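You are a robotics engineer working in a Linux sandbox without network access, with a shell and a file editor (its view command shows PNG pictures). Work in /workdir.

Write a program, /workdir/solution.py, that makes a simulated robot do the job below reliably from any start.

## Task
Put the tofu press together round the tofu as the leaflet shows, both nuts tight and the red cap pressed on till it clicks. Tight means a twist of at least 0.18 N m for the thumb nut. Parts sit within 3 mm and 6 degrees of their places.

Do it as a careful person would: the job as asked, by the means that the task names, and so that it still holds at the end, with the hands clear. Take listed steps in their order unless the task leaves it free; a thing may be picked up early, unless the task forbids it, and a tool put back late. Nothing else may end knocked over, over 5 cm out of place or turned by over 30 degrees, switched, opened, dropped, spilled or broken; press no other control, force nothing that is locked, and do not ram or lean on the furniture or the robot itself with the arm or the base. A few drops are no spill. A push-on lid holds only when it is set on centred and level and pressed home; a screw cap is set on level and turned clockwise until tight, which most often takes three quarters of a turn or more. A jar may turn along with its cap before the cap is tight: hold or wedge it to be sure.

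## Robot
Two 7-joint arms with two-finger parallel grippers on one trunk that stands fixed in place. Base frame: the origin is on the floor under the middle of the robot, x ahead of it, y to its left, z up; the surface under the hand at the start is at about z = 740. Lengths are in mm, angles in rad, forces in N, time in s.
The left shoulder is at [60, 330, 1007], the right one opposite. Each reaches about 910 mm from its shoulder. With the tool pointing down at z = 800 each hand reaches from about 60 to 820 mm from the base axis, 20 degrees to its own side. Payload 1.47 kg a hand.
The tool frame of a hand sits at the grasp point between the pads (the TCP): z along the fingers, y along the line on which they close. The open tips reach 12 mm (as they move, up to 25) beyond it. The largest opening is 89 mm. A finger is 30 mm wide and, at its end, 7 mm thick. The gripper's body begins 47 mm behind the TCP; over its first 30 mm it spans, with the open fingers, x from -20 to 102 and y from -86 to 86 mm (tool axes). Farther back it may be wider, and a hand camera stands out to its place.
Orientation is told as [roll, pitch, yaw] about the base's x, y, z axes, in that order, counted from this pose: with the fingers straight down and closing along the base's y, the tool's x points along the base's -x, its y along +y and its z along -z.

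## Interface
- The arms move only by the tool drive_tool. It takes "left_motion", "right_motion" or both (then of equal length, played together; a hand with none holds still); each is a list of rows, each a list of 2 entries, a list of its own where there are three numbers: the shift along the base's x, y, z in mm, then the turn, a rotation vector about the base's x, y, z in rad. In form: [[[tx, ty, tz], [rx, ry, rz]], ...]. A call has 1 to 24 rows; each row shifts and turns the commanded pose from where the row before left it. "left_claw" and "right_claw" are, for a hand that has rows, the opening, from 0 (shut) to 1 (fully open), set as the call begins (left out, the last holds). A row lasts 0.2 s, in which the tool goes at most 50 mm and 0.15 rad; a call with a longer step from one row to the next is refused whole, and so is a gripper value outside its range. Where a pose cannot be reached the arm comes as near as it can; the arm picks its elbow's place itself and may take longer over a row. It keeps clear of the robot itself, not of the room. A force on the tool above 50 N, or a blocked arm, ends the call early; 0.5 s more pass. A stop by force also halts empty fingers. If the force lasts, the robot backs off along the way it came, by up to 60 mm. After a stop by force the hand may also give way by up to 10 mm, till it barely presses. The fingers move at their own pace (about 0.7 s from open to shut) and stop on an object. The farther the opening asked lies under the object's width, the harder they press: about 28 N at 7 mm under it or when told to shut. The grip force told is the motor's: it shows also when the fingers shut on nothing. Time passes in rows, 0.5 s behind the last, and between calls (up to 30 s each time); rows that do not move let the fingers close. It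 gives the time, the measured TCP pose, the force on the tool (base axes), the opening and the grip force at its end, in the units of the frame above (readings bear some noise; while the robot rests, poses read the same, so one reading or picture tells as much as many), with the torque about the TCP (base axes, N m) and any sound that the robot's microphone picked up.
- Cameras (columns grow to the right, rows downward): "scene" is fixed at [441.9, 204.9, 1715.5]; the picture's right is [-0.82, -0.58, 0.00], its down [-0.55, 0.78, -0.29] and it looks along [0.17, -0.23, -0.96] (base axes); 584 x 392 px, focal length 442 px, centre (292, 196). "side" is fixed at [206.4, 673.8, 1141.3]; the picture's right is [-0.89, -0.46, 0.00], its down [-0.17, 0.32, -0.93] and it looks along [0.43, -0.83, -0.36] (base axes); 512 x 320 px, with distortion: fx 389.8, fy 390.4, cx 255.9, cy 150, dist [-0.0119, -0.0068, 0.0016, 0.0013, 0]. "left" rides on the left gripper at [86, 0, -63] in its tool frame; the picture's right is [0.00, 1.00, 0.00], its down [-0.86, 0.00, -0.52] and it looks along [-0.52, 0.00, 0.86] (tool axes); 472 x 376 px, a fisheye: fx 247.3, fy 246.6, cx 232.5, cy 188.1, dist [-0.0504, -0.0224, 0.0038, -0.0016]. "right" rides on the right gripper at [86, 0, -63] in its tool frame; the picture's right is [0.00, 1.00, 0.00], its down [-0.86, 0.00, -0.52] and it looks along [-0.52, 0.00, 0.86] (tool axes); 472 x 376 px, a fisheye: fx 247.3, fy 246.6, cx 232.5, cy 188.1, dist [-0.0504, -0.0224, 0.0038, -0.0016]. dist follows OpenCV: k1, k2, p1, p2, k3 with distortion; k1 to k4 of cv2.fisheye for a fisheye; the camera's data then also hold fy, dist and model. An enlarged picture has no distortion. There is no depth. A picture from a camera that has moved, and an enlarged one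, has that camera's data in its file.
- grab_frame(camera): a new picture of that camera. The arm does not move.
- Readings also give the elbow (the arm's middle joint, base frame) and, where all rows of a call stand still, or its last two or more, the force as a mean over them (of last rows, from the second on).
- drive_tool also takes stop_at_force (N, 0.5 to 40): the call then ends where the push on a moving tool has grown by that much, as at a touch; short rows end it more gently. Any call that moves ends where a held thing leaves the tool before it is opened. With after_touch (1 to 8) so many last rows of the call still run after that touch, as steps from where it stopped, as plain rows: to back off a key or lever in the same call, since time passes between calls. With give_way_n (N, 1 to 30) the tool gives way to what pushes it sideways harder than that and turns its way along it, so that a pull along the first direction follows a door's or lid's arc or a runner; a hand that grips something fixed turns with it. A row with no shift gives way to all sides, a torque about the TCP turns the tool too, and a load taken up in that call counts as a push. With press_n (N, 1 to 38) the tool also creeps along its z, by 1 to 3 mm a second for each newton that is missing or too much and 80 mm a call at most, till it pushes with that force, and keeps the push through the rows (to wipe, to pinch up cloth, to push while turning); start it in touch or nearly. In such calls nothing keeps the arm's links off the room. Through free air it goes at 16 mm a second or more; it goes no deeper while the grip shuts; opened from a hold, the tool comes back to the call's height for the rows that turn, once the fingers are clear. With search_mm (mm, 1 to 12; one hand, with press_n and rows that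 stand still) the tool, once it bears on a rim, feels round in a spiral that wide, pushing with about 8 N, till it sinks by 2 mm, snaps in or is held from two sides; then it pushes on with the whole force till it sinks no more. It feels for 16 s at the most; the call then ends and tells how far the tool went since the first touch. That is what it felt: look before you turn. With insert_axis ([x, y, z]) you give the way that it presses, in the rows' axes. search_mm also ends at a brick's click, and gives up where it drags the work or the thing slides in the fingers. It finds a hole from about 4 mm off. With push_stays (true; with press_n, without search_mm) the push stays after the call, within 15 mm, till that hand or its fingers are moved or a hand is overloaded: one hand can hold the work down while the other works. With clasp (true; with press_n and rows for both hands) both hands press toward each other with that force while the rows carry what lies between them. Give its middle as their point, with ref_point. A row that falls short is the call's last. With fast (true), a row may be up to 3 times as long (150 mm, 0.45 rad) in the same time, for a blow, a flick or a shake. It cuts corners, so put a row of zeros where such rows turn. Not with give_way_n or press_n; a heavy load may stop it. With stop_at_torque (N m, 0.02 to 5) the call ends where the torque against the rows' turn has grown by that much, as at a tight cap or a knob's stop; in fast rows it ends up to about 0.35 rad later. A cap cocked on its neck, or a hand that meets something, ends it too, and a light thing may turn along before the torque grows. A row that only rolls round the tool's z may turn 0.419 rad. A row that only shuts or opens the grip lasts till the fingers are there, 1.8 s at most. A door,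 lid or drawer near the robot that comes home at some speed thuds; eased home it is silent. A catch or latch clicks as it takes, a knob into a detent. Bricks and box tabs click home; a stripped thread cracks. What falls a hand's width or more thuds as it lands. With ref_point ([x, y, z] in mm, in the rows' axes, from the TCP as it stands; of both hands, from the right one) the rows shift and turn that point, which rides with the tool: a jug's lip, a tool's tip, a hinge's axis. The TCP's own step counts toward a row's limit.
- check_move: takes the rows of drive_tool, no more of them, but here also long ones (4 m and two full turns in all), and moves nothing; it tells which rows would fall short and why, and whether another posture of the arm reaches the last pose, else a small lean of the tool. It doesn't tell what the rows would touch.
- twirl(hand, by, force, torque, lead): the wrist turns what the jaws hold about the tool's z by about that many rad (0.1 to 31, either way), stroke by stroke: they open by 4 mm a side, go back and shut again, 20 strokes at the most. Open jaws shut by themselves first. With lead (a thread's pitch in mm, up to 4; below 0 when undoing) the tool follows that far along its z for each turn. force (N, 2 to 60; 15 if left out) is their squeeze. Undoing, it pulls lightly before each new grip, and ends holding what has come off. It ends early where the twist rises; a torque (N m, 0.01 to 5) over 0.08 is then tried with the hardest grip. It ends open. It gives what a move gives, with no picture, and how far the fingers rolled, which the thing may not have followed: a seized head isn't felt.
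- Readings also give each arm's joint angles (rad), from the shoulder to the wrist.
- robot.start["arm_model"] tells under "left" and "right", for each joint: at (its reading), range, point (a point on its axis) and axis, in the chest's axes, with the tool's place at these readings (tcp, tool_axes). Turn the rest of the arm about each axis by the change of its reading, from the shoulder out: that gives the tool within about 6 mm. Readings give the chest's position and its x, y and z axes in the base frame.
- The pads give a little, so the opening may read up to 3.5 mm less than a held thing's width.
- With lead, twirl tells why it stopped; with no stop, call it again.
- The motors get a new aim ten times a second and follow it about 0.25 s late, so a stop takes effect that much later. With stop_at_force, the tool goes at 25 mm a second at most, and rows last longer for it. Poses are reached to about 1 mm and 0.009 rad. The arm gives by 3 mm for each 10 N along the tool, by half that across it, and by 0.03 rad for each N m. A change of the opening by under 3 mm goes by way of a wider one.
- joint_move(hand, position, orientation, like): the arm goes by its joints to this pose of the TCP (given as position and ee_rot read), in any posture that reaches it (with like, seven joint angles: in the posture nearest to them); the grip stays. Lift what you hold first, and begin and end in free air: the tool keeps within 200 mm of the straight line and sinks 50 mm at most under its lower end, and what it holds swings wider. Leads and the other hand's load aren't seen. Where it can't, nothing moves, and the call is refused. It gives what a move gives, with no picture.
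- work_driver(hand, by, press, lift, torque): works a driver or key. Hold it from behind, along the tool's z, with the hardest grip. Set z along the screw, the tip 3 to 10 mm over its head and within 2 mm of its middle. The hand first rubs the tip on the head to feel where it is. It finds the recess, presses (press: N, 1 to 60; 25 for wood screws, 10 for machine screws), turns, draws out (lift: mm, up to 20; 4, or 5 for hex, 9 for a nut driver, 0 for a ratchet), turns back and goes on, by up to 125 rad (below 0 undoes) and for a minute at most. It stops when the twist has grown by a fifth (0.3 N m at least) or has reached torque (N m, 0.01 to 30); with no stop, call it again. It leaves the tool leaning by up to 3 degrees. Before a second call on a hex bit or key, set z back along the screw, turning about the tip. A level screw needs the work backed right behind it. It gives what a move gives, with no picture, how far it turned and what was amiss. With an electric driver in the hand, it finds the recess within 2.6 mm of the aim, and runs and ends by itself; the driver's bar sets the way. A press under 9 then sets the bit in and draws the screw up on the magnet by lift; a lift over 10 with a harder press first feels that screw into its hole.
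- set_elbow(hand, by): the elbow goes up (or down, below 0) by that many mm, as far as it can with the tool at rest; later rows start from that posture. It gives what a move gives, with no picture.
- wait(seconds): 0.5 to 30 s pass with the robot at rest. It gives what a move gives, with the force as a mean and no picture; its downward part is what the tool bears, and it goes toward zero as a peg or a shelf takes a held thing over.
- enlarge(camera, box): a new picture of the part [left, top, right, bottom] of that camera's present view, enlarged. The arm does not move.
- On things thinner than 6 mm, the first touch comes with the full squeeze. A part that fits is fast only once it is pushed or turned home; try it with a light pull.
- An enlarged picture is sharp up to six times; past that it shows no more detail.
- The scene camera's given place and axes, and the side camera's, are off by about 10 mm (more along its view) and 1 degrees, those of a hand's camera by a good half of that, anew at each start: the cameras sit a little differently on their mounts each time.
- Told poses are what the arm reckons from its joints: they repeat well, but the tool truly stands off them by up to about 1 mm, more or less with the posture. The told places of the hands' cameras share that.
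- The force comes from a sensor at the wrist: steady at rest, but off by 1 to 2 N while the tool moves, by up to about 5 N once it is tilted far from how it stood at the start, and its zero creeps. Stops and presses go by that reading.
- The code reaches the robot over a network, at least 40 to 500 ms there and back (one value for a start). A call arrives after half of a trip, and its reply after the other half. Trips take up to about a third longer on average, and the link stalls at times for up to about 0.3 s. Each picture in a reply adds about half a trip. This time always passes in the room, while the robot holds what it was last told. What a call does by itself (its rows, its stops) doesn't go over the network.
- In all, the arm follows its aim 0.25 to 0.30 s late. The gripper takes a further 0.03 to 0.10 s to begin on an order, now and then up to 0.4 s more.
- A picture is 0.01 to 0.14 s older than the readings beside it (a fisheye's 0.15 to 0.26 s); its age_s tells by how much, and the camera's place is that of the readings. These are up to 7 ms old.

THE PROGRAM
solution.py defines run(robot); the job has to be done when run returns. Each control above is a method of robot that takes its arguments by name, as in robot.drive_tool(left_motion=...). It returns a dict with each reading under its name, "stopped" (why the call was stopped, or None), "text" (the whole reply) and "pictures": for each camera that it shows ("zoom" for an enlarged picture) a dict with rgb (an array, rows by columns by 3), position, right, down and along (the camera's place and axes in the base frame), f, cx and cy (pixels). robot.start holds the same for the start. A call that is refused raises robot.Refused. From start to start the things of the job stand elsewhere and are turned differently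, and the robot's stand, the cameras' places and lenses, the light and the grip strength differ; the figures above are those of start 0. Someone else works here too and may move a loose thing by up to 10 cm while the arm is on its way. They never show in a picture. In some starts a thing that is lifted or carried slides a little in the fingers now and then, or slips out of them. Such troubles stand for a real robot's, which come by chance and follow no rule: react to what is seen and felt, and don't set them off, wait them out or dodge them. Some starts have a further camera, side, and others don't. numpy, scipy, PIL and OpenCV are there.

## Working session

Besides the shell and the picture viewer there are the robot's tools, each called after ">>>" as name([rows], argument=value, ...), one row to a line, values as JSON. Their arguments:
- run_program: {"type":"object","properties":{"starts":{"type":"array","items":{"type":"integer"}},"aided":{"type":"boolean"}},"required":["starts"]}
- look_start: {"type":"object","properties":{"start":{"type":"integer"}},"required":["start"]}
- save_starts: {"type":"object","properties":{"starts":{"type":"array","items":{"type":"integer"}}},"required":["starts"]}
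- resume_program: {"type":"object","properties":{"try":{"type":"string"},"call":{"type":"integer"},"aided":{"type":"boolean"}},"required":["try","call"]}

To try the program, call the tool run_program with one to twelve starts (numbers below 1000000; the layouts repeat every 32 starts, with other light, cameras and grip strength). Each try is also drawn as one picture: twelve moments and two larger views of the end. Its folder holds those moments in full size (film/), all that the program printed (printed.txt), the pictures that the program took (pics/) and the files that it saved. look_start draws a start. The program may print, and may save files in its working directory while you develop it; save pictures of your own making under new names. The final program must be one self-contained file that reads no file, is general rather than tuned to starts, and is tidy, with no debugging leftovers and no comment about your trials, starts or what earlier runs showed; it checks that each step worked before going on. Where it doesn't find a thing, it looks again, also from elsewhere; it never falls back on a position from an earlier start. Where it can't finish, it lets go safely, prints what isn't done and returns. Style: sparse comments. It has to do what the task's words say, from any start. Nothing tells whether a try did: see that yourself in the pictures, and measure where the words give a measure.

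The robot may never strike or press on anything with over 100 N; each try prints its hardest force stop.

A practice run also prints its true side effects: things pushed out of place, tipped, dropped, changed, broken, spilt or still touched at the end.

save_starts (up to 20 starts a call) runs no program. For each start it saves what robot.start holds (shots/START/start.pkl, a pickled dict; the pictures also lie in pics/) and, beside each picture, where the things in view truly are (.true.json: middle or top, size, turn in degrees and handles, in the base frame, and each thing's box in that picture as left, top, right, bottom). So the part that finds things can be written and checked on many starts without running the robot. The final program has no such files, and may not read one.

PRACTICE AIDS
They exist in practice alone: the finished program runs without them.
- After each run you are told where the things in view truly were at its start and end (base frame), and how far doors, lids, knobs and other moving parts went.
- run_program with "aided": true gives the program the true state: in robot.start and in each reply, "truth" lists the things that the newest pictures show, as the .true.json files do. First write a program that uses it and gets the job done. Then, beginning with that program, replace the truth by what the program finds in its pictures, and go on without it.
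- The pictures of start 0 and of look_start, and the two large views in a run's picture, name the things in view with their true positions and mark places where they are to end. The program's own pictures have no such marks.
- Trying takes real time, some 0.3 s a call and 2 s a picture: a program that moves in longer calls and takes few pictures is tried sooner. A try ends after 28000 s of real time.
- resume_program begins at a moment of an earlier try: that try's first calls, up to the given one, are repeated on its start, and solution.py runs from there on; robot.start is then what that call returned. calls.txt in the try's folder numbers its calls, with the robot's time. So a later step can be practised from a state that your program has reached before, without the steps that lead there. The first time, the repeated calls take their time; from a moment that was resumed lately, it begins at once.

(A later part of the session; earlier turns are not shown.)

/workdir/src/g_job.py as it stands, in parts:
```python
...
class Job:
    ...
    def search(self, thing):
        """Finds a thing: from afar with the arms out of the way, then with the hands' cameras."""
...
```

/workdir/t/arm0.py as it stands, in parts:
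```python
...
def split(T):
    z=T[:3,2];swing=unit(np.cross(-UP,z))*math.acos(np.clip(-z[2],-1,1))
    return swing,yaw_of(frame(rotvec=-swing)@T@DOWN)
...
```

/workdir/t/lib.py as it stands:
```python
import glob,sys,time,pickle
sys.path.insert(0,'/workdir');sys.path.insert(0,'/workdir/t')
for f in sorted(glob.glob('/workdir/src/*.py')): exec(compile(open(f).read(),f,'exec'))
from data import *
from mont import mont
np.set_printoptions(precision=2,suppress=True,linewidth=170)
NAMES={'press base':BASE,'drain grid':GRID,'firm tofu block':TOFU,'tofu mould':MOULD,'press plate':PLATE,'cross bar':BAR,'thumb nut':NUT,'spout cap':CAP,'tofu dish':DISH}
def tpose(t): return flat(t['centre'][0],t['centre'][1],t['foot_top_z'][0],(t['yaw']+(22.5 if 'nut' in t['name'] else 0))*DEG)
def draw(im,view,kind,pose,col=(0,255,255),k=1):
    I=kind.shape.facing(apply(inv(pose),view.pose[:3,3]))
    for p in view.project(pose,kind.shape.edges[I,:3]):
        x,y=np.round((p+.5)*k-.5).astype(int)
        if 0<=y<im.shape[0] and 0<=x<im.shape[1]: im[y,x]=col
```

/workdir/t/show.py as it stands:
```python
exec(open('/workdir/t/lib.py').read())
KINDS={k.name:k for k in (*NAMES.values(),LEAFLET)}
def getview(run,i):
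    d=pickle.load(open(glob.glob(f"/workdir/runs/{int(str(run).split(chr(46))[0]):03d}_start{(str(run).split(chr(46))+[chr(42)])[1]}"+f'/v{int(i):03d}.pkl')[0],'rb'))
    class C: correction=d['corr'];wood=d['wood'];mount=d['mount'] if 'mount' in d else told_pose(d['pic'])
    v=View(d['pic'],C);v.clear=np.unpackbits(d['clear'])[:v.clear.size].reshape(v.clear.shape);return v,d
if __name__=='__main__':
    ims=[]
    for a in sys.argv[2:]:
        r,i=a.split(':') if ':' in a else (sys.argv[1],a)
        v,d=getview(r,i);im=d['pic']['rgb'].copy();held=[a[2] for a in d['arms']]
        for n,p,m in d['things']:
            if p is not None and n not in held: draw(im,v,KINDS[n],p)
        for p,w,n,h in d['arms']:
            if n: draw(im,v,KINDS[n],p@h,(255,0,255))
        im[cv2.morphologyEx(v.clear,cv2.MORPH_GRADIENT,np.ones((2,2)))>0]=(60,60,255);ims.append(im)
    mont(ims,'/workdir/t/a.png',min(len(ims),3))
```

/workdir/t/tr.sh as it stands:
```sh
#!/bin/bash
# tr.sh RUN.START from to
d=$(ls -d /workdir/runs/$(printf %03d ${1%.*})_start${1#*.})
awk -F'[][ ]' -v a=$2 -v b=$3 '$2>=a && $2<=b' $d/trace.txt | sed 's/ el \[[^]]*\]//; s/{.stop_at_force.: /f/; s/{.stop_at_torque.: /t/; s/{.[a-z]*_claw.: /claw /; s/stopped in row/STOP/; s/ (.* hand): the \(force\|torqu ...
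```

```bash
cd /workdir && t/tr.sh 20.4 222 250 | grep -v set_elbow; echo; t/tr.sh 20.6 82 112 | grep -v set_elbow; echo;  t/tr.sh 20.6 144 166 | grep -v set_elbow; echo; t/tr.sh 20.6 290 330 | grep -v set_elbow; python3 t/show.py 20.47 42 43
```

```text
[222 383s] -- insert right real 632 cpu 54
[223 388s]   . r 7 [-97.1 135.6  40. ]  [572.3, -187.0, 844.7] F [-0.1, -0.3, 0.0] M 0.01 w 23.9 27.0 j7 0.798 
[224 391s]   . r 8 [ 65.1 112.7  48.1]  [637.7, -74.0, 892.7] F [0.0, -0.2, 0.0] M 0.0 w 23.9 27.6 j7 0.972 
[225 391s]    moved press plate [637. -75. 870.] 150.0 2
[225 391s]    fit plate 0.87 [634.  -72.1 850.7] 149.7 [0.  0.4] d [-0.1 -0.1  0. ] err [-3.   3.  -2.3] -0.3 tilt 0/2
[225 391s]    fit plate 0.98 [635.1 -72.9 851.5] 149.8 [ 1.6 -0.4] d [ 1.  -0.9  0.8] err [-1.4  2.  -1.6] -0.2 tilt 2/2
[225 391s]    fit base 0.91 [635.3 -82.1 739.7] -30.2 [ 0.  -0.1] d [ 5.4 -3.1 -0.2] err [ 5.3 -2.2  0.2] -0.2 tilt 0/0
[226 393s]   . r 3 [  3.   -2.  -17.7]  [640.3, -76.7, 875.2] F [0.1, -0.2, -0.2] M 0.01 w 23.9 27.7 j7 0.981 
[227 394s]   . r 2 [ 0.2  0.4 -2.1]  [641.3, -75.9, 872.9] F [-0.1, -0.2, 0.0] M 0.01 w 23.9 27.5 j7 0.981 
[228 396s]   . r 14 [  0.    0.  -19.9] f3} [641.7, -76.0, 867.8] F [-0.3, -0.1, 1.5] M 0.0 w 23.9 27.9 j7 0.983 STOP 7
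[229 398s]   . r 3 [ 0.   0.  24.2]  [640.6, -75.5, 892.3] F [0.0, -0.5, -0.1] M 0.0 w 23.9 27.6 j7 0.979 
[230 400s]   . r 5 [ 0.1 -0.5 -0.3]  [640.8, -76.5, 891.7] F [-0.1, -0.2, -0.3] M 0.01 w 23.9 26.8 j7 0.979 
[231 400s]    moved press plate [641. -77. 869.] 150.0 0
[231 400s]    fit plate 0.99 [639.5 -75.8 850.4] 150.0 [-0.   0.1] d [ 0.1  0.  -0. ] err [-1.6  1.3 -1.6] -0.0 tilt 0/0
[231 400s]    fit base 0.86 [638.6 -84.1 739.6] -30.2 [ 0.  -0.1] d [ 3.4 -2.  -0.1] err [ 8.6 -4.2  0.1] -0.2 tilt 0/0
[232 402s]   . r 3 [  3.2  -1.5 -16.8]  [644.6, -77.9, 874.9] F [0.0, 0.0, -0.1] M 0.0 w 23.9 27.0 j7 0.974 
[233 403s]   . r 2 [-0.3 -0.1 -2. ]  [643.7, -78.4, 872.6] F [0.1, -0.4, 0.1] M 0.0 w 23.9 27.6 j7 0.974 
[234 405s]   . r 14 [  0.    0.  -19.7] f3} [643.8, -78.5, 867.9] F [-0.2, -0.2, 1.0] M -0.01 w 23.9 27.4 j7 0.976 STOP 7
[235 406s]   . r 3 [ 0.  0. 24.]  [643.8, -77.5, 892.1] F [0.3, -0.3, -0.3] M 0.01 w 23.9 27.1 j7 0.969 
[236 408s]   . r 5 [-0.5 -0.1 -0.2]  [643.0, -77.9, 891.7] F [-0.1, -0.2, -0.1] M 0.0 w 23.9 27.4 j7 0.976 
[237 408s]    fit plate 0.99 [641.7 -77.2 850.4] 149.8 [-0.1 -0. ] d [-0.  -0.1 -0. ] err [-1.3  1.8 -1.6] -0.2 tilt 0/0
[237 408s]    fit base 0.87 [639.8 -84.7 739.6] -30.1 [ 0.  -0.1] d [ 1.1 -0.5 -0. ] err [ 9.8 -4.8  0.1] -0.1 tilt 0/0
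[238 410s]   . r 3 [  1.5  -0.1 -16.8]  [644.5, -78.0, 874.5] F [0.3, -0.3, -0.1] M 0.0 w 23.9 27.3 j7 0.976 
[239 412s]   . r 2 [-0.  -0.  -1.8]  [644.4, -78.2, 873.3] F [-0.1, -0.1, -0.3] M 0.01 w 23.9 26.8 j7 0.976 
[240 414s]   . r 14 [  0.    0.  -20.4] f3} [644.5, -78.1, 867.8] F [-0.2, -0.2, 1.3] M 0.0 w 23.9 27.2 j7 0.976 STOP 7
[241 415s]   . r 3 [ 0.   0.  24.1]  [644.7, -78.5, 891.7] F [-0.1, -0.3, -0.2] M 0.0 w 23.9 26.8 j7 0.972 
[242 417s]   . r 5 [ 1.2 -0.3  0.2]  [645.5, -77.8, 891.7] F [-0.1, -0.1, -0.1] M 0.01 w 23.9 27.3 j7 0.972 
[243 417s]    moved press plate [645. -79. 869.] 150.0 0
[243 417s]    fit plate 0.98 [644.1 -77.2 850.4] 149.9 [0.1 0.1] d [ 0.1  0.  -0. ] err [-0.9  1.9 -1.6] -0.1 tilt 0/0
[243 417s]    fit base 0.88 [632.9 -80.6 739.5] -30.1 [ 0.  -0.1] d [-6.8  4.1 -0.1] err [ 3.  -0.7 -0. ] -0.1 tilt 0/0
[244 419s]   . r 3 [ -6.5   3.  -16.9]  [639.0, -76.1, 874.7] F [-0.1, 0.1, -0.2] M 0.0 w 23.9 27.8 j7 0.981 
[245 420s]   . r 2 [-0.   0.7 -1.9]  [639.0, -74.9, 873.5] F [0.2, 0.0, 0.0] M 0.01 w 23.9 27.3 j7 0.983 
[246 423s]   . r 14 [  0.    0.  -20.7] f3} [639.4, -74.6, 867.7] F [0.3, 0.0, 0.8] M 0.02 w 23.9 27.6 j7 0.986 STOP 6
[247 424s]   . r 3 [ 0.   0.  24.1]  [639.6, -75.4, 891.7] F [0.2, -0.3, -0.2] M 0.0 w 23.9 27.1 j7 0.977 
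[248 426s]   . r 5 [-1.7  0.3  0.1]  [637.4, -74.5, 891.5] F [0.1, -0.1, -0.2] M 0.0 w 23.9 27.4 j7 0.984 
[249 426s]    moved press plate [638. -76. 868.] 150.0 0
[249 426s]    fit plate 0.99 [636.2 -74.  850.2] 149.8 [-0.   0.2] d [ 0. -0.  0.] err [-1.9  2.1 -0.8] -0.2 tilt 0/0
[249 426s]    fit base 0.91 [629.5 -78.9 739.5] -30.2 [ 0.  -0.1] d [-3.5  1.7  0.1] err [-0.5  1.1  0. ] -0.2 tilt 0/0
[250 428s]   . r 3 [ -3.    1.2 -16.6]  [634.7, -73.1, 875.2] F [0.0, -0.2, -0.1] M 0.0 w 23.9 27.1 j7 0.99 

[82 160s] -- insert right real 291 cpu 39
[84 166s]   . r 9 [  55.6 -190.8    0.1]  [617.5, -23.1, 800.2] F [0.0, 0.4, 0.0] M 0.02 w 49.7 21.8 j7 -1.946 
[86 170s]   . r 9 [ -91.8 -130.1   28.1]  [526.3, -153.1, 827.7] F [-0.2, 0.1, -0.4] M 0.01 w 49.7 22.1 j7 -2.361 
[87 170s]    moved drain grid [ 542. -166.  802.] -38.0 0
[87 170s]    fit grid 1.00 [ 541.9 -164.5  793.2] 142.2 [-0.2  0. ] d [ 0.7 -0.1  0.1] err [-0.1  1.5 -0.8] 0.2 tilt 0/0
[87 170s]    fit base 0.87 [ 545.5 -158.2  739.7] 142.2 [-0.  -0.1] d [-0.6  0.3 -0. ] err [0.5 1.8 0.2] 0.2 tilt 0/0
[88 172s]   . r 3 [ -1.2   0.  -13.5]  [524.4, -153.5, 814.1] F [-0.2, 0.3, -0.4] M 0.01 w 49.7 21.3 j7 -2.368 
[89 173s]   . r 2 [ 0.4  0.2 -1.9]  [525.5, -153.0, 811.5] F [0.1, -0.3, -0.3] M 0.0 w 49.7 21.8 j7 -2.375 
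[90 175s]   . r 2 [-0.1 -0.  -1.8]  [525.4, -153.2, 810.2] F [0.0, -0.1, -0.4] M 0.0 w 49.7 21.6 j7 -2.375 
[91 176s]   . r 2 [-0.1  0.  -2. ]  [525.2, -153.0, 808.5] F [-0.1, -0.1, -0.3] M 0.0 w 49.7 22.1 j7 -2.37 
[92 178s]   . r 10 [  0.    0.  -14.3] f3} [525.2, -153.3, 802.0] F [-0.2, -0.1, -0.2] M 0.0 w 49.7 22.2 j7 -2.372 STOP 6
[93 180s]   . r 3 [ 0.   0.  25.2]  [525.1, -153.1, 827.4] F [0.1, -0.1, -0.5] M 0.01 w 49.7 22.0 j7 -2.36 
[94 182s]   . r 5 [ 0.   0.  -0.2]  [525.0, -153.1, 827.2] F [0.0, -0.2, -0.3] M 0.0 w 49.7 22.0 j7 -2.36 
[95 182s]    fit grid 1.00 [ 540.9 -164.3  792.7] 142.2 [-0.3  0.1] d [0.3 0.2 0. ] err [ 0.9  1.7 -0.3] 0.2 tilt 0/0
[95 182s]    fit base 0.80 [ 545.6 -158.1  739.9] 142.1 [-0.  -0.1] d [0.  0.1 0.2] err [0.5 1.8 0.4] 0.1 tilt 0/0
[96 184s]   . r 3 [ -0.1  -0.  -12.8]  [525.1, -153.0, 814.7] F [-0.2, -0.1, -0.1] M -0.01 w 49.7 22.3 j7 -2.363 
[97 185s]   . r 2 [-0.1 -0.1 -2.1]  [524.8, -152.9, 812.2] F [-0.2, 0.0, -0.4] M -0.01 w 49.7 21.8 j7 -2.36 
[98 186s]   . r 2 [ 0.  -0.1 -1.9]  [524.8, -152.8, 810.4] F [-0.1, 0.1, -0.3] M 0.01 w 49.7 22.0 j7 -2.361 
[99 188s]   . r 2 [ 0.  -0.1 -2. ]  [525.4, -153.4, 808.3] F [0.0, 0.1, -0.5] M 0.01 w 49.7 22.0 j7 -2.363 
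[100 190s]   . r 10 [  0.    0.  -13.9] f3} [525.1, -153.5, 801.8] F [-0.1, 0.0, -0.2] M 0.0 w 49.7 21.6 j7 -2.367 STOP 7
[101 192s]   . r 3 [ 0.   0.  25.6]  [525.1, -153.6, 827.4] F [-0.1, -0.1, -0.2] M 0.0 w 49.7 21.8 j7 -2.358 
[102 194s]   . r 5 [-0.8  0.9  0. ]  [524.3, -152.8, 826.9] F [0.1, 0.1, -0.1] M 0.01 w 49.7 21.5 j7 -2.351 
[103 194s]    moved drain grid [ 539. -166.  801.] -39.0 0
[103 194s]    fit grid 1.00 [ 539.9 -164.2  792.4] 141.7 [-0. -0.] d [-0.  -0.1  0. ] err [ 0.9  1.8 -0.6] 0.7 tilt 0/0
[103 194s]    fit base 0.77 [ 545.5 -158.2  740. ] 142.1 [-0.  -0.1] d [-0.1 -0.2  0.1] err [0.4 1.6 0.5] 0.1 tilt 0/0
[103 194s]    fit base 0.77 [ 545.5 -158.2  740. ] 142.1 [-0.  -0.1] d [-0.1 -0.2  0.1] err [0.4 1.6 0.5] 0.1 tilt 0/0
[104 196s]   . r 3 [ -0.    0.1 -12.4]  [524.0, -151.7, 814.8] F [-0.1, 0.0, -0.2] M 0.01 w 49.7 22.3 j7 -2.361 
[105 198s]   . r 2 [ 0.1 -0.5 -2.1]  [524.6, -152.4, 812.2] F [-0.1, -0.1, -0.3] M -0.01 w 49.7 21.5 j7 -2.363 
[106 199s]   . r 2 [-0.1 -0.1 -1.9]  [524.2, -152.4, 810.9] F [-0.2, 0.0, -0.3] M 0.0 w 49.7 21.6 j7 -2.363 
[107 200s]   . r 2 [ 0.  -0.1 -2.1]  [524.2, -152.5, 808.7] F [0.0, 0.0, -0.4] M 0.01 w 49.7 22.1 j7 -2.365 
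[108 203s]   . r 10 [  0.    0.  -14.2] f3} [524.5, -153.0, 798.2] F [0.0, -0.4, 0.8] M -0.01 w 49.7 21.2 j7 -2.368 STOP 10
[109 205s]   . r 1 [0. 0. 0.] claw 61.7} [524.5, -153.0, 798.2] F [0.2, -0.2, 0.4] M 0.0 w 61.6 0.0 j7 -2.368 
[110 206s]   . r 5 [ 0.  0. 65.]  [524.2, -153.1, 863.7] F [0.0, -0.1, 0.1] M 0.0 w 61.6 0.0 j7 -2.337 
[110 206s] -- verify right grid real 364 cpu 40
[111 206s]    moved drain grid [ 540. -166.  772.] -38.0 0
[111 206s]    fit base 0.87 [ 546.  -158.1  740.1] 142.0 [-0.1 -0.1] d [0.5 0.1 0.2] err [0.9 1.7 0.6] 0.0 tilt 0/0
[111 206s]    fit grid 0.92 [ 541.  -163.4  764.1] 141.9 [-0.1 -0.1] d [-0.   1.1  0. ] err [1.  2.6 0.1] -0.1 tilt 0/0
[112 206s] == mount tofu real 369 cpu 41
[112 206s] -- take tofu real 369 cpu 41

[144 270s] -- insert left real 443 cpu 47
[145 275s]   . l 6 [ -33.9 -164.6    0. ]  [681.6, 232.9, 801.8] F [0.1, 0.1, -1.7] M -0.01 w 44.3 4.2 j7 -1.251 
[146 278s]   . l 6 [ -40.6 -198.    -0.4]  [641.0, 34.1, 801.8] F [0.3, 0.0, -1.6] M -0.01 w 44.3 3.8 j7 -0.496 
[147 281s]   . l 7 [ -80.8 -174.5   39.6]  [561.1, -139.4, 840.8] F [0.4, 0.0, -1.4] M -0.01 w 44.3 3.8 j7 0.073 
[148 284s]   . l 4 [-21.1 -26.5  -2. ]  [539.0, -166.3, 839.1] F [0.2, 0.2, -1.6] M -0.01 w 44.3 4.1 j7 0.138 
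[149 284s]    moved firm tofu block [ 539. -167.  811.] 142.0 1
[149 284s]    fit tofu 0.35 [ 539.6 -166.1  803.3] 141.9 [ 0.1 -0.1] d [-0.  -0.1 -0. ] err [ 0.6  0.9 10.3] -0.1 tilt 0/1
[149 284s]    fit tofu 0.98 [ 539.9 -166.4  793. ] 141.6 [-0.7  0.5] d [  0.2  -0.3 -10.3] err [ 0.6  0.8 -0. ] -0.4 tilt 1/1
[149 284s]    fit base 0.88 [ 545.7 -159.7  740.1] 141.7 [-0. -0.] d [ 0.  -0.4  0.1] err [0.7 0.2 0.6] -0.3 tilt 0/0
[150 286s]   . l 5 [ 1.5 -0.1 10.1]  [540.4, -166.5, 848.8] F [0.0, 0.2, -1.4] M 0.0 w 44.3 3.6 j7 0.131 
[151 286s]    moved firm tofu block [ 540. -167.  821.] 141.0 0
[151 286s]    fit tofu 1.00 [ 540.6 -166.4  802.7] 141.5 [0.1 0.2] d [ 0.  -0.1 -0. ] err [ 0.7  0.7 -0.3] 0.5 tilt 0/0
[151 286s]    fit base 0.74 [ 545.5 -159.6  740. ] 141.7 [-0. -0.] d [-0.3  0.1 -0.1] err [0.4 0.3 0.5] -0.3 tilt 0/0
[151 286s]    fit base 0.74 [ 545.5 -159.6  740. ] 141.7 [-0. -0.] d [-0.3  0.1 -0.1] err [0.4 0.3 0.5] -0.3 tilt 0/0
[152 289s]   . l 3 [ -0.2   0.3 -16.7]  [540.4, -166.2, 832.1] F [0.0, 0.0, -1.5] M -0.01 w 44.3 4.4 j7 0.141 
[153 290s]   . l 2 [-0.1 -0.  -2. ]  [540.6, -166.1, 830.3] F [0.3, 0.1, -1.7] M -0.01 w 44.3 4.3 j7 0.141 
[154 292s]   . l 6 [ 0.   0.  -8.2] f3} [540.6, -165.9, 825.9] F [0.2, 0.4, -1.2] M -0.01 w 44.3 3.9 j7 0.141 STOP 6
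[155 294s]   . l 1 [0. 0. 0.] claw 56.3} [540.8, -166.0, 826.3] F [-0.1, 0.1, 0.2] M 0.0 w 56.5 0.2 j7 0.141 
[156 296s]   . l 5 [ 0.  0. 65.]  [540.0, -166.0, 891.2] F [0.2, 0.2, 0.1] M -0.01 w 56.5 0.0 j7 0.143 
[156 296s] -- verify left tofu real 476 cpu 48
[157 296s]    moved firm tofu block [ 541. -166.  798.] 142.0 0
[157 296s]    fit base 0.88 [ 545.7 -159.6  739.8] 141.7 [-0. -0.] d [ 0.3  0.  -0.2] err [0.7 0.4 0.3] -0.3 tilt 0/0
[157 296s]    fit tofu 0.99 [ 541.3 -165.8  779.8] 141.9 [-0. -0.] d [ 0.6  0.1 -0. ] err [ 0.3  0.2 -0.2] -0.1 tilt 0/0
[158 296s] == mount mould real 480 cpu 49
[158 296s] -- take mould real 481 cpu 49
[159 302s]   . l 10 [-120.1  283.    33.8]  [420.4, 117.2, 924.5] F [0.4, 0.1, 0.1] M 0.0 w 56.5 0.0 j7 0.433 
[160 304s]   . l 4 [-53.9 125.7   0.5]  [366.4, 243.1, 925.4] F [0.1, 0.0, 0.0] M 0.0 w 56.5 0.0 j7 0.52 
[161 305s]   . l 3 [-39.9  94.1  -0.4]  [326.7, 336.8, 924.9] F [0.3, 0.2, 0.2] M 0.0 w 56.5 0.2 j7 0.492 
[163 309s]   . l 6 [-27.4  63.3  82.2]  [299.5, 399.5, 1006.8] F [0.2, 0.2, 0.1] M 0.0 w 56.5 0.1 j7 0.37 
[164 309s] chose right tilt -10 cost 0.57 open 76 
[165 314s]   . r 21 [ 501.2   12.3 -123.4]  [799.8, -389.7, 884.1] F [-0.4, -0.1, -0.2] M 0.02 w 61.6 0.1 j7 -2.508 
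[166 316s]   . r 1 [0. 0. 0.] claw 76.0} [799.8, -389.7, 884.1] F [-0.3, 0.1, 0.2] M 0.01 w 75.6 0.2 j7 -2.508 

[290 536s] -- insert right real 801 cpu 72
[297 551s]   . r 17 [-223.4  -62.2  131.1]  [541.6, -165.7, 929.4] F [0.0, -0.1, -0.3] M 0.0 w 25.9 19.4 j7 -2.234 
[298 551s]    moved cross bar [ 542. -167.  905.] -39.0 1
[299 551s]    fit bar 0.70 [ 541.7 -164.9  898.5] 141.6 [-0. -0.] d [ 0.2  0.1 -0. ] err [-0.3  2.1  1.5] 0.6 tilt 0/1
[299 551s]    fit bar 0.88 [ 542.7 -165.5  899.3] 141.6 [-0.7  0.3] d [ 1.3 -0.5  0.8] err [0.6 1.5 2.3] 0.6 tilt 1/1
[299 551s]    fit base 1.00 [ 545.9 -157.   739.7] 142.0 [-0.1 -0.1] d [-0.3  1.5  0.1] err [0.9 2.9 0.2] -0.0 tilt 0/0
[300 554s]   . r 3 [ -1.3   2.  -14.6]  [540.3, -164.1, 914.2] F [0.2, -0.3, -0.1] M -0.02 w 25.9 19.7 j7 -2.243 
[301 555s]   . r 2 [-0.   0.2 -1.7]  [540.8, -163.8, 913.1] F [0.1, 0.0, 0.3] M 0.01 w 25.9 19.4 j7 -2.243 
[302 557s]   . r 2 [-0.2  0.  -2.1]  [540.2, -163.8, 911.0] F [-0.1, -0.2, -0.2] M -0.03 w 25.9 19.2 j7 -2.241 
[303 558s]   . r 2 [ 0.  0. -2.]  [540.1, -163.7, 908.6] F [-0.1, -0.1, 0.0] M 0.0 w 25.9 18.6 j7 -2.243 
[304 560s]   . r 22 [  0.    0.  -31.8] f3} [540.4, -164.4, 904.9] F [-0.3, -1.3, -0.3] M -0.1 w 25.9 19.0 j7 -2.244 STOP 5
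[305 562s]   . r 3 [ 0.   0.  22.9]  [540.2, -163.3, 928.6] F [-0.1, -0.3, 0.2] M -0.02 w 25.9 19.9 j7 -2.234 
[307 565s]   . r 5 [ 0.1 -0.3 -0.9]  [540.1, -163.5, 927.2] F [-0.3, -0.2, -0.3] M -0.02 w 25.9 19.1 j7 -2.318 
[308 565s]    moved cross bar [ 540. -165.  903.] -38.0 1
[309 565s]    fit bar 0.90 [ 540.8 -163.1  897.1] 142.1 [ 0.1 -0.1] d [ 0.  0. -0.] err [0.8 1.9 2.1] 0.1 tilt 0/1
[309 565s]    fit base 1.00 [ 546.  -157.   739.9] 142.2 [-0.1 -0.1] d [0.1 0.  0.2] err [0.9 2.9 0.4] 0.2 tilt 0/0
[310 568s]   . r 3 [  0.2  -0.2 -12.2]  [540.8, -164.0, 915.6] F [-0.2, -0.3, -0.1] M -0.04 w 25.9 19.1 j7 -2.328 
[311 569s]   . r 2 [-0.2  0.2 -2.3]  [540.0, -163.1, 913.0] F [-0.1, -0.2, -0.1] M -0.02 w 25.9 19.3 j7 -2.321 
[312 570s]   . r 2 [ 0.1 -0.2 -2. ]  [540.8, -164.0, 911.0] F [-0.1, -0.2, -0.1] M -0.01 w 25.9 19.6 j7 -2.327 
[313 572s]   . r 2 [-0.1  0.1 -2. ]  [540.8, -164.2, 908.3] F [-0.1, -0.1, -0.1] M -0.02 w 25.9 18.8 j7 -2.328 
[314 574s]   . r 21 [  0.    0.  -31.3] f3} [540.6, -164.4, 905.4] F [-0.2, -0.9, 0.4] M -0.01 w 25.9 18.9 j7 -2.327 STOP 5
[315 575s]   . r 3 [ 0.   0.  22.6]  [539.8, -163.6, 928.1] F [-0.1, -0.2, -0.4] M -0.01 w 25.9 19.0 j7 -2.313 
[316 577s]   . r 5 [-0.1  0.4 -0.1]  [540.5, -163.1, 928.0] F [-0.4, -0.2, -0.1] M -0.03 w 25.9 18.9 j7 -2.316 
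[318 577s]    fit bar 0.90 [ 541.3 -163.   897.8] 142.5 [-0.   0.2] d [ 0.1 -0.2 -0.1] err [1.3 1.  2.8] 0.5 tilt 0/0
[318 577s]    fit base 1.00 [ 545.9 -157.5  740. ] 142.0 [-0.1 -0.1] d [-0.  -0.4  0.1] err [0.9 2.4 0.5] -0.0 tilt 0/0
[319 580s]   . r 3 [ -0.9  -0.4 -12.8]  [539.4, -163.8, 914.7] F [-0.2, -0.3, -0.3] M -0.02 w 25.9 19.3 j7 -2.332 
[320 581s]   . r 2 [ 0.1  0.2 -1.8]  [539.3, -163.9, 913.2] F [0.1, -0.1, -0.1] M -0.01 w 25.9 18.9 j7 -2.325 
[321 582s]   . r 2 [ 0.1  0.1 -2. ]  [539.2, -163.6, 910.7] F [0.1, -0.1, -0.2] M 0.0 w 25.9 19.6 j7 -2.327 
[322 584s]   . r 2 [ 0.1  0.  -1.9]  [539.6, -163.5, 909.9] F [-0.1, -0.5, -0.1] M -0.03 w 25.9 18.7 j7 -2.323 
[323 586s]   . r 22 [  0.    0.  -32.7] f3} [539.9, -164.1, 904.9] F [0.5, -0.9, -0.3] M -0.01 w 25.9 18.9 j7 -2.327 STOP 6
[324 587s]   . r 3 [ 0.   0.  23.3]  [539.5, -163.7, 928.6] F [-0.2, 0.0, -0.5] M 0.0 w 25.9 18.9 j7 -2.313 
[325 589s]   . r 5 [ 1.4 -0.8 -0.4]  [541.3, -164.3, 928.2] F [-0.1, -0.2, -0.3] M -0.01 w 25.9 18.4 j7 -2.314 
[327 589s]    fit bar 0.91 [ 542.  -163.9  898. ] 142.0 [ 0.2 -0.2] d [ 0.   0.1 -0. ] err [1. 1. 2.] 0.0 tilt 0/1
[327 589s]    fit base 1.00 [ 545.9 -157.3  740. ] 142.0 [-0.1 -0.1] d [-0.1  0.2  0. ] err [0.8 2.6 0.5] -0.0 tilt 0/0
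[328 592s]   . r 3 [ -0.5  -0.  -13. ]  [540.0, -164.1, 915.5] F [-0.1, -0.2, -0.1] M -0.02 w 25.9 19.2 j7 -2.32 
[329 593s]   . r 2 [ 0.4 -0.1 -2.1]  [541.1, -164.9, 913.1] F [-0.3, -0.1, -0.1] M -0.02 w 25.9 19.2 j7 -2.321 
[330 595s]   . r 2 [-0.1  0.2 -2. ]  [540.4, -164.1, 910.8] F [-0.1, -0.5, -0.3] M -0.03 w 25.9 19.3 j7 -2.321 
```

View /workdir/t/a.png

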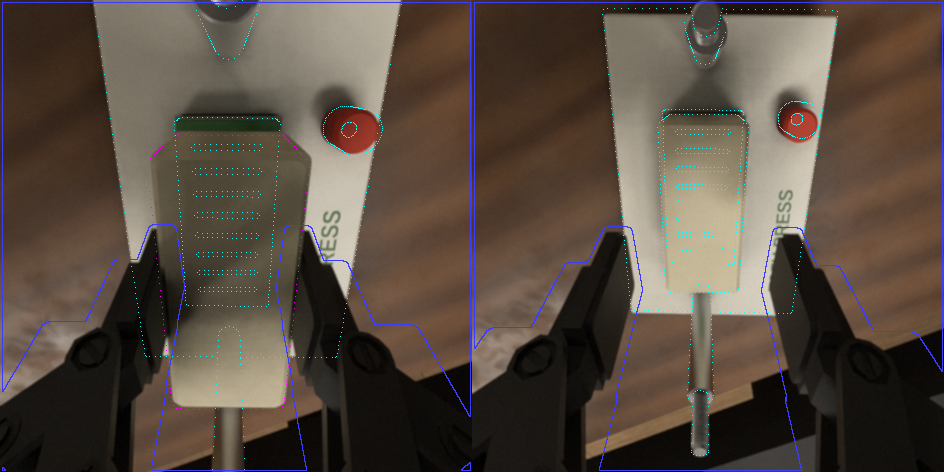

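```bash
cd /workdir && grep -n "j7 -\?\(3\.0\|2\.9\)" runs/020_start*/trace.txt | sed 's/ el \[[^]]*\]//' | cut -c1-190; echo; grep -n "F \[[^]]*\(-\| \|\[\)[12][0-9]\.[0-9]" runs/020_start*/trace.txt | sed 's/ el \[[^]]*\]//' | cut -c1-220; echo; t/tr.sh 20.45 352 372 | grep -v set_elbow
```

```text
runs/020_start0/trace.txt:2:[1 2s]   . r set_elbow [0. 0. 0.] {'by': 200} [572.5, -236.0, 995.5] F [0.0, 0.0, 0.1] M -0.02 w 88.9 0.2 j7 -2.911  right hand out of reach, approached as far as
runs/020_start10/trace.txt:701:[509 786s]   . r 1 [0. 0. 0.]  [524.7, -37.0, 895.5] F [-0.2, -1.4, -0.3] M 0.48 w 31.6 26.2 j7 2.911 
runs/020_start10/trace.txt:702:[510 786s]   . r 1 [0. 0. 0.] {'right_claw': 43.4} [524.7, -37.0, 895.5] F [0.4, 0.0, -0.9] M 0.0 w 43.5 0.0 j7 2.93 
runs/020_start10/trace.txt:703:[511 788s]   . r 5 [ 0.  0. 65.]  [524.7, -37.2, 960.8] F [0.7, -0.2, -1.0] M 0.0 w 43.5 0.1 j7 2.958 
runs/020_start4/trace.txt:637:[438 769s]   . r set_elbow [0. 0. 0.] {'by': 200} [709.9, -119.2, 960.7] F [0.1, 0.0, 0.8] M 0.02 w 43.5 0.0 j7 2.953  right hand out of reach, approached as fa
runs/020_start5/trace.txt:549:[382 617s]   . r 5 [ 0.  0. 65.]  [705.6, -111.5, 961.0] F [0.1, 0.3, -0.2] M 0.0 w 43.5 0.1 j7 2.902 
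runs/020_start5/trace.txt:556:[384 619s]   . r set_elbow [0. 0. 0.] {'by': 200} [705.7, -111.4, 961.2] F [0.2, 0.5, -0.2] M 0.0 w 43.5 0.1 j7 2.95  right hand out of reach, approached as far
runs/020_start5/trace.txt:557:[385 620s]   . r set_elbow [0. 0. 0.] {'by': 200} [705.4, -110.8, 961.4] F [0.1, 0.5, -0.3] M 0.01 w 43.5 0.1 j7 3.035  right hand out of reach, approached as f
runs/020_start6/trace.txt:7:[6 10s]   . r set_elbow [0. 0. 0.] {'by': 200} [359.8, -289.7, 1085.2] F [-0.4, 0.1, 0.2] M 0.01 w 88.9 0.1 j7 -2.964  right hand out of reach, approached as far 
runs/020_start9/trace.txt:495:[330 567s]   . l set_elbow [0. 0. 0.] {'by': 200} [679.7, 95.2, 960.5] F [-0.2, 0.1, -0.3] M 0.02 w 43.5 0.0 j7 -2.902  left hand out of reach, approached as fa

runs/020_start14/trace.txt:131:[82 128s]   . r 19 [  0.   0. -18.] {'stop_at_force': 16} [715.4, -122.9, 804.2] F [-7.4, -2.5, 12.3] M 0.0 w 19.9 18.3 j7 -0.873 
runs/020_start14/trace.txt:132:[83 132s]   . r 19 [  0.   0. -18.] {'stop_at_force': 22} [715.9, -121.9, 798.1] F [-13.6, -2.4, 26.9] M -0.02 w 19.9 16.1 j7 -0.878  heard: snap
runs/020_start45/trace.txt:172:[117 185s]   . r 19 [  0.   0. -18.] {'stop_at_force': 16} [660.1, -189.1, 798.4] F [-7.3, -1.8, 12.1] M 0.04 w 20.0 16.4 j7 1.248  heard: snap

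[352 551s]   . r 7 [-89.9 -40.5  41.3]  [300.5, -400.2, 1007.3] F [0.0, 0.0, 0.0] M 0.0 w 43.6 0.0 j7 2.281 
[353 551s] chose left tilt 0 cost 0.00 open 49 relay
[354 554s]   . l 8 [179.  -66.8 -81.8]  [479.0, 334.2, 924.5] F [-0.1, -0.2, 0.0] M 0.01 w 35.6 0.0 j7 0.26 
[355 558s]   . l 11 [179.  -67.7 -79.9]  [658.5, 265.6, 845.2] F [0.0, -0.2, -0.2] M 0.0 w 35.6 0.0 j7 0.255 
[356 559s]   . l 1 [0. 0. 0.] claw 49.4} [658.4, 265.7, 845.2] F [0.1, -0.1, -0.1] M 0.01 w 49.6 0.0 j7 0.255 
[357 559s]    fit nut 0.97 [657.9 266.9 740.1] 7.2 [-0. -0.] d [-0.1  0.4  0.1] err [-0.1 -0.1  0.1] -0.3 tilt 0/0
[358 559s] chose left tilt 0 cost 0.00 open 49 relay
[359 562s]   . l 4 [ -0.5   1.2 -53.6]  [657.1, 267.0, 791.3] F [-0.2, 0.1, -0.1] M 0.01 w 49.6 0.0 j7 0.246 
[360 563s]   . l 2 [ 0.4 -0.  -1.8]  [658.3, 267.2, 790.3] F [-0.2, -0.1, 0.0] M 0.01 w 49.6 0.1 j7 0.244 
[361 563s]    moved thumb nut [745. 283. 749.] -61.0 0
[361 563s]    fit nut 0.21 [661.9 269.4 740.1] 21.7 [-0. -0.] d [ 4.   2.5 -0. ] err [-83.1 -13.6   0.1] 15.2 tilt 0/0
[361 563s]    fit nut 0.21 [661.9 269.4 740.1] 21.7 [-0. -0.] d [ 4.   2.5 -0. ] err [-83.1 -13.6   0.1] 15.2 tilt 0/0
[362 563s] chose left tilt 0 cost 0.00 open 49 relay
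[363 567s]   . l 7 [-0.4 -0.3 54.3]  [657.3, 266.4, 844.6] F [-0.1, -0.1, 0.0] M 0.01 w 49.6 0.1 j7 0.258 
[364 567s]    fit nut 0.17 [658.8 262.  740.1] 24.3 [-0. -0.] d [ 0.8 -4.9  0. ] err [-86.2 -21.    0.1] 17.8 tilt 0/0
[364 567s]    fit nut 0.17 [658.8 262.  740.1] 24.3 [-0. -0.] d [ 0.8 -4.9  0. ] err [-86.2 -21.    0.1] 17.8 tilt 0/0
[364 567s] !! SETBACK the nut is no longer where it was
[364 567s] -- clear_hands real 890 cpu 63
[365 571s]   . l 13 [-297.8  111.3   80.4]  [359.0, 377.7, 924.3] F [-0.5, -0.2, 0.1] M 0.01 w 49.6 0.0 j7 0.353 
[366 573s]   . l 6 [-59.1  22.3  82.8]  [300.4, 399.6, 1007.5] F [0.2, 0.1, 0.2] M 0.0 w 49.6 0.0 j7 0.347 
[367 573s] -- search nut real 896 cpu 64
[369 573s] -- inspect nut real 900 cpu 64
[370 576s]   . l 1 [0. 0. 0.] claw 88.9} [300.4, 399.7, 1007.4] F [0.2, -0.1, 0.3] M 0.01 w 88.8 0.0 j7 0.347 
[371 580s]   . l 13 [354.3 -76.7 -67.4]  [654.8, 322.8, 939.9] F [0.3, 0.0, -0.1] M 0.01 w 88.8 0.1 j7 1.976 
[372 581s]   . l 5 [ 64.3 -13.7   0.1]  [719.0, 309.0, 940.0] F [-0.1, 0.0, -0.1] M 0.01 w 88.8 0.0 j7 2.231 
```

```bash
cd /workdir && python3 - <<'E'
import re,glob,numpy as np
np.set_printoptions(precision=2,suppress=True,linewidth=200)
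for d in sorted(glob.glob('runs/020_start1*'))[:2]:
    prev={};seq=[]
    for l in open(d+'/trace.txt'):
        m=re.search(r'\. ([lr]) (\S+) .* el \[([^\]]*)\]',l)
        if not m: continue
        j=np.array(m.group(3).split(),float)
        if m.group(2)=='set_elbow':
            if not seq: seq=[prev.get(m.group(1),j)]
            seq.append(j)
        elif seq:
            s=np.array(seq);print(l[:10],np.sin(s[:,1])*np.sin(s[:,2]),np.abs(np.diff(s,axis=0)).max(1));seq=[]
        prev[m.group(1)]=j
    print()
E
```

```text
[4 7s]   . [0.21 0.11] [0.18]
[7 12s]    [0.24 0.16] [0.15]
[9 15s]    [0.21 0.11] [0.2]
[23 45s]   [-0.27 -0.13] [0.24]
[27 53s]   [0.21 0.12] [0.23]
[29 56s]   [0.2  0.11] [0.17]
[58 100s]  [-0.23 -0.23 -0.23 -0.23 -0.23 -0.23 -0.23] [0. 0. 0. 0. 0. 0.]
[67 114s]  [-0.39 -0.21 -0.21 -0.21 -0.21 -0.21 -0.21] [0.24 0.   0.   0.   0.   0.  ]
[85 159s]  [0.25 0.18] [0.42]
[87 162s]  [-0.23 -0.12] [0.22]
[124 231s] [0.21 0.21 0.21 0.21 0.21 0.21 0.21] [0. 0. 0. 0. 0. 0.]
[127 237s] [0.36 0.14] [0.28]
[135 246s] [0.3 0.3 0.3 0.3 0.3 0.3 0.3] [0. 0. 0. 0. 0. 0.]
[143 256s] [0.31 0.31 0.31 0.31 0.31 0.31 0.31] [0. 0. 0. 0. 0. 0.]
[156 280s] [-0.23 -0.23 -0.23 -0.23 -0.23 -0.23 -0.23] [0. 0. 0. 0. 0. 0.]
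[175 304s] [-0.22 -0.22 -0.22 -0.22 -0.22 -0.22 -0.22] [0. 0. 0. 0. 0. 0.]
[313 563s] [0.28 0.2  0.2  0.2  0.2  0.2  0.2 ] [0.14 0.   0.   0.   0.   0.  ]
[315 567s] [0.28 0.16] [0.21]
[332 597s] [0.21 0.21 0.21 0.21 0.21 0.21 0.21] [0.01 0.   0.   0.   0.   0.  ]
[380 689s] [0.29 0.13] [0.25]
[384 696s] [0.23 0.02] [0.45]
[429 773s] [0.27 0.06] [0.4]
[443 798s] [-0.21 -0.21 -0.21 -0.21 -0.21 -0.21 -0.21] [0. 0. 0. 0. 0. 0.]
[452 810s] [-0.31 -0.22 -0.22 -0.22 -0.22 -0.22 -0.22] [0.17 0.   0.   0.   0.   0.  ]
[483 854s] [-0.26 -0.26 -0.26 -0.26 -0.26 -0.26 -0.26] [0.01 0.   0.   0.   0.   0.  ]
[503 878s] [-0.26 -0.26 -0.26 -0.26 -0.26 -0.26 -0.26] [0. 0. 0. 0. 0. 0.]

[4 6s]   . [0.23 0.18] [0.1]
[7 10s]    [0.24 0.15] [0.16]
[9 13s]    [0.21 0.11] [0.18]
[13 18s]   [0.26 0.19] [0.13]
[27 42s]   [-0.2 -0.2 -0.2 -0.2 -0.2 -0.2 -0.2] [0. 0. 0. 0. 0. 0.]
[35 53s]   [-0.34 -0.24 -0.24 -0.24 -0.24 -0.24 -0.24] [0.15 0.01 0.   0.   0.   0.  ]
[38 58s]   [-0.29 -0.16] [0.24]
[42 64s]   [0.28 0.22 0.14] [0.09 0.17]
[65 102s]  [-0.3  -0.16] [0.21]
[74 112s]  [-0.23 -0.23 -0.23 -0.23 -0.23 -0.23 -0.23] [0. 0. 0. 0. 0. 0.]
[117 179s] [0.4  0.31 0.19] [0.12 0.16]
[119 182s] [-0.26 -0.16] [0.2]
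[133 202s] [0.24 0.16] [0.14]
[181 276s] [0.22 0.17] [0.1]
[207 316s] [-0.21 -0.01] [0.38]
[247 374s] [0.43 0.22 0.22 0.22 0.22 0.22 0.22] [0.29 0.   0.   0.   0.   0.  ]
[270 408s] [-0.32 -0.32 -0.32 -0.32 -0.32 -0.32 -0.32] [0. 0. 0. 0. 0. 0.]
[278 418s] [-0.32 -0.32 -0.32 -0.32 -0.32 -0.32 -0.32] [0. 0. 0. 0. 0. 0.]
[291 440s] [0.23 0.23 0.23 0.23 0.23 0.23 0.23] [0. 0. 0. 0. 0. 0.]
[311 463s] [0.44 0.44 0.44 0.44 0.44 0.44 0.44] [0. 0. 0. 0. 0. 0.]
[317 475s] [0.76 0.27 0.17] [0.57 0.23]
[320 479s] [0.51 0.23 0.11] [0.43 0.21]
[324 486s] [0.27 0.01] [0.49]
[329 498s] [0.23 0.05] [0.36]
[337 508s] [0.22 0.22 0.22 0.22 0.22 0.22 0.22] [0. 0. 0. 0. 0. 0.]
[343 517s] [0.38 0.27 0.27 0.27 0.02] [0.16 0.   0.   0.38]
[365 543s] [0.22 0.22 0.22 0.22 0.22 0.22 0.22] [0. 0. 0. 0. 0. 0.]
[393 587s] [-0.29 -0.19] [0.15]
[447 682s] [0.38 0.38 0.38 0.38 0.38 0.38 0.38] [0. 0. 0. 0. 0. 0.]
[515 794s] [0.21 0.1 ] [0.28]
[517 797s] [0.21 0.08] [0.23]
```

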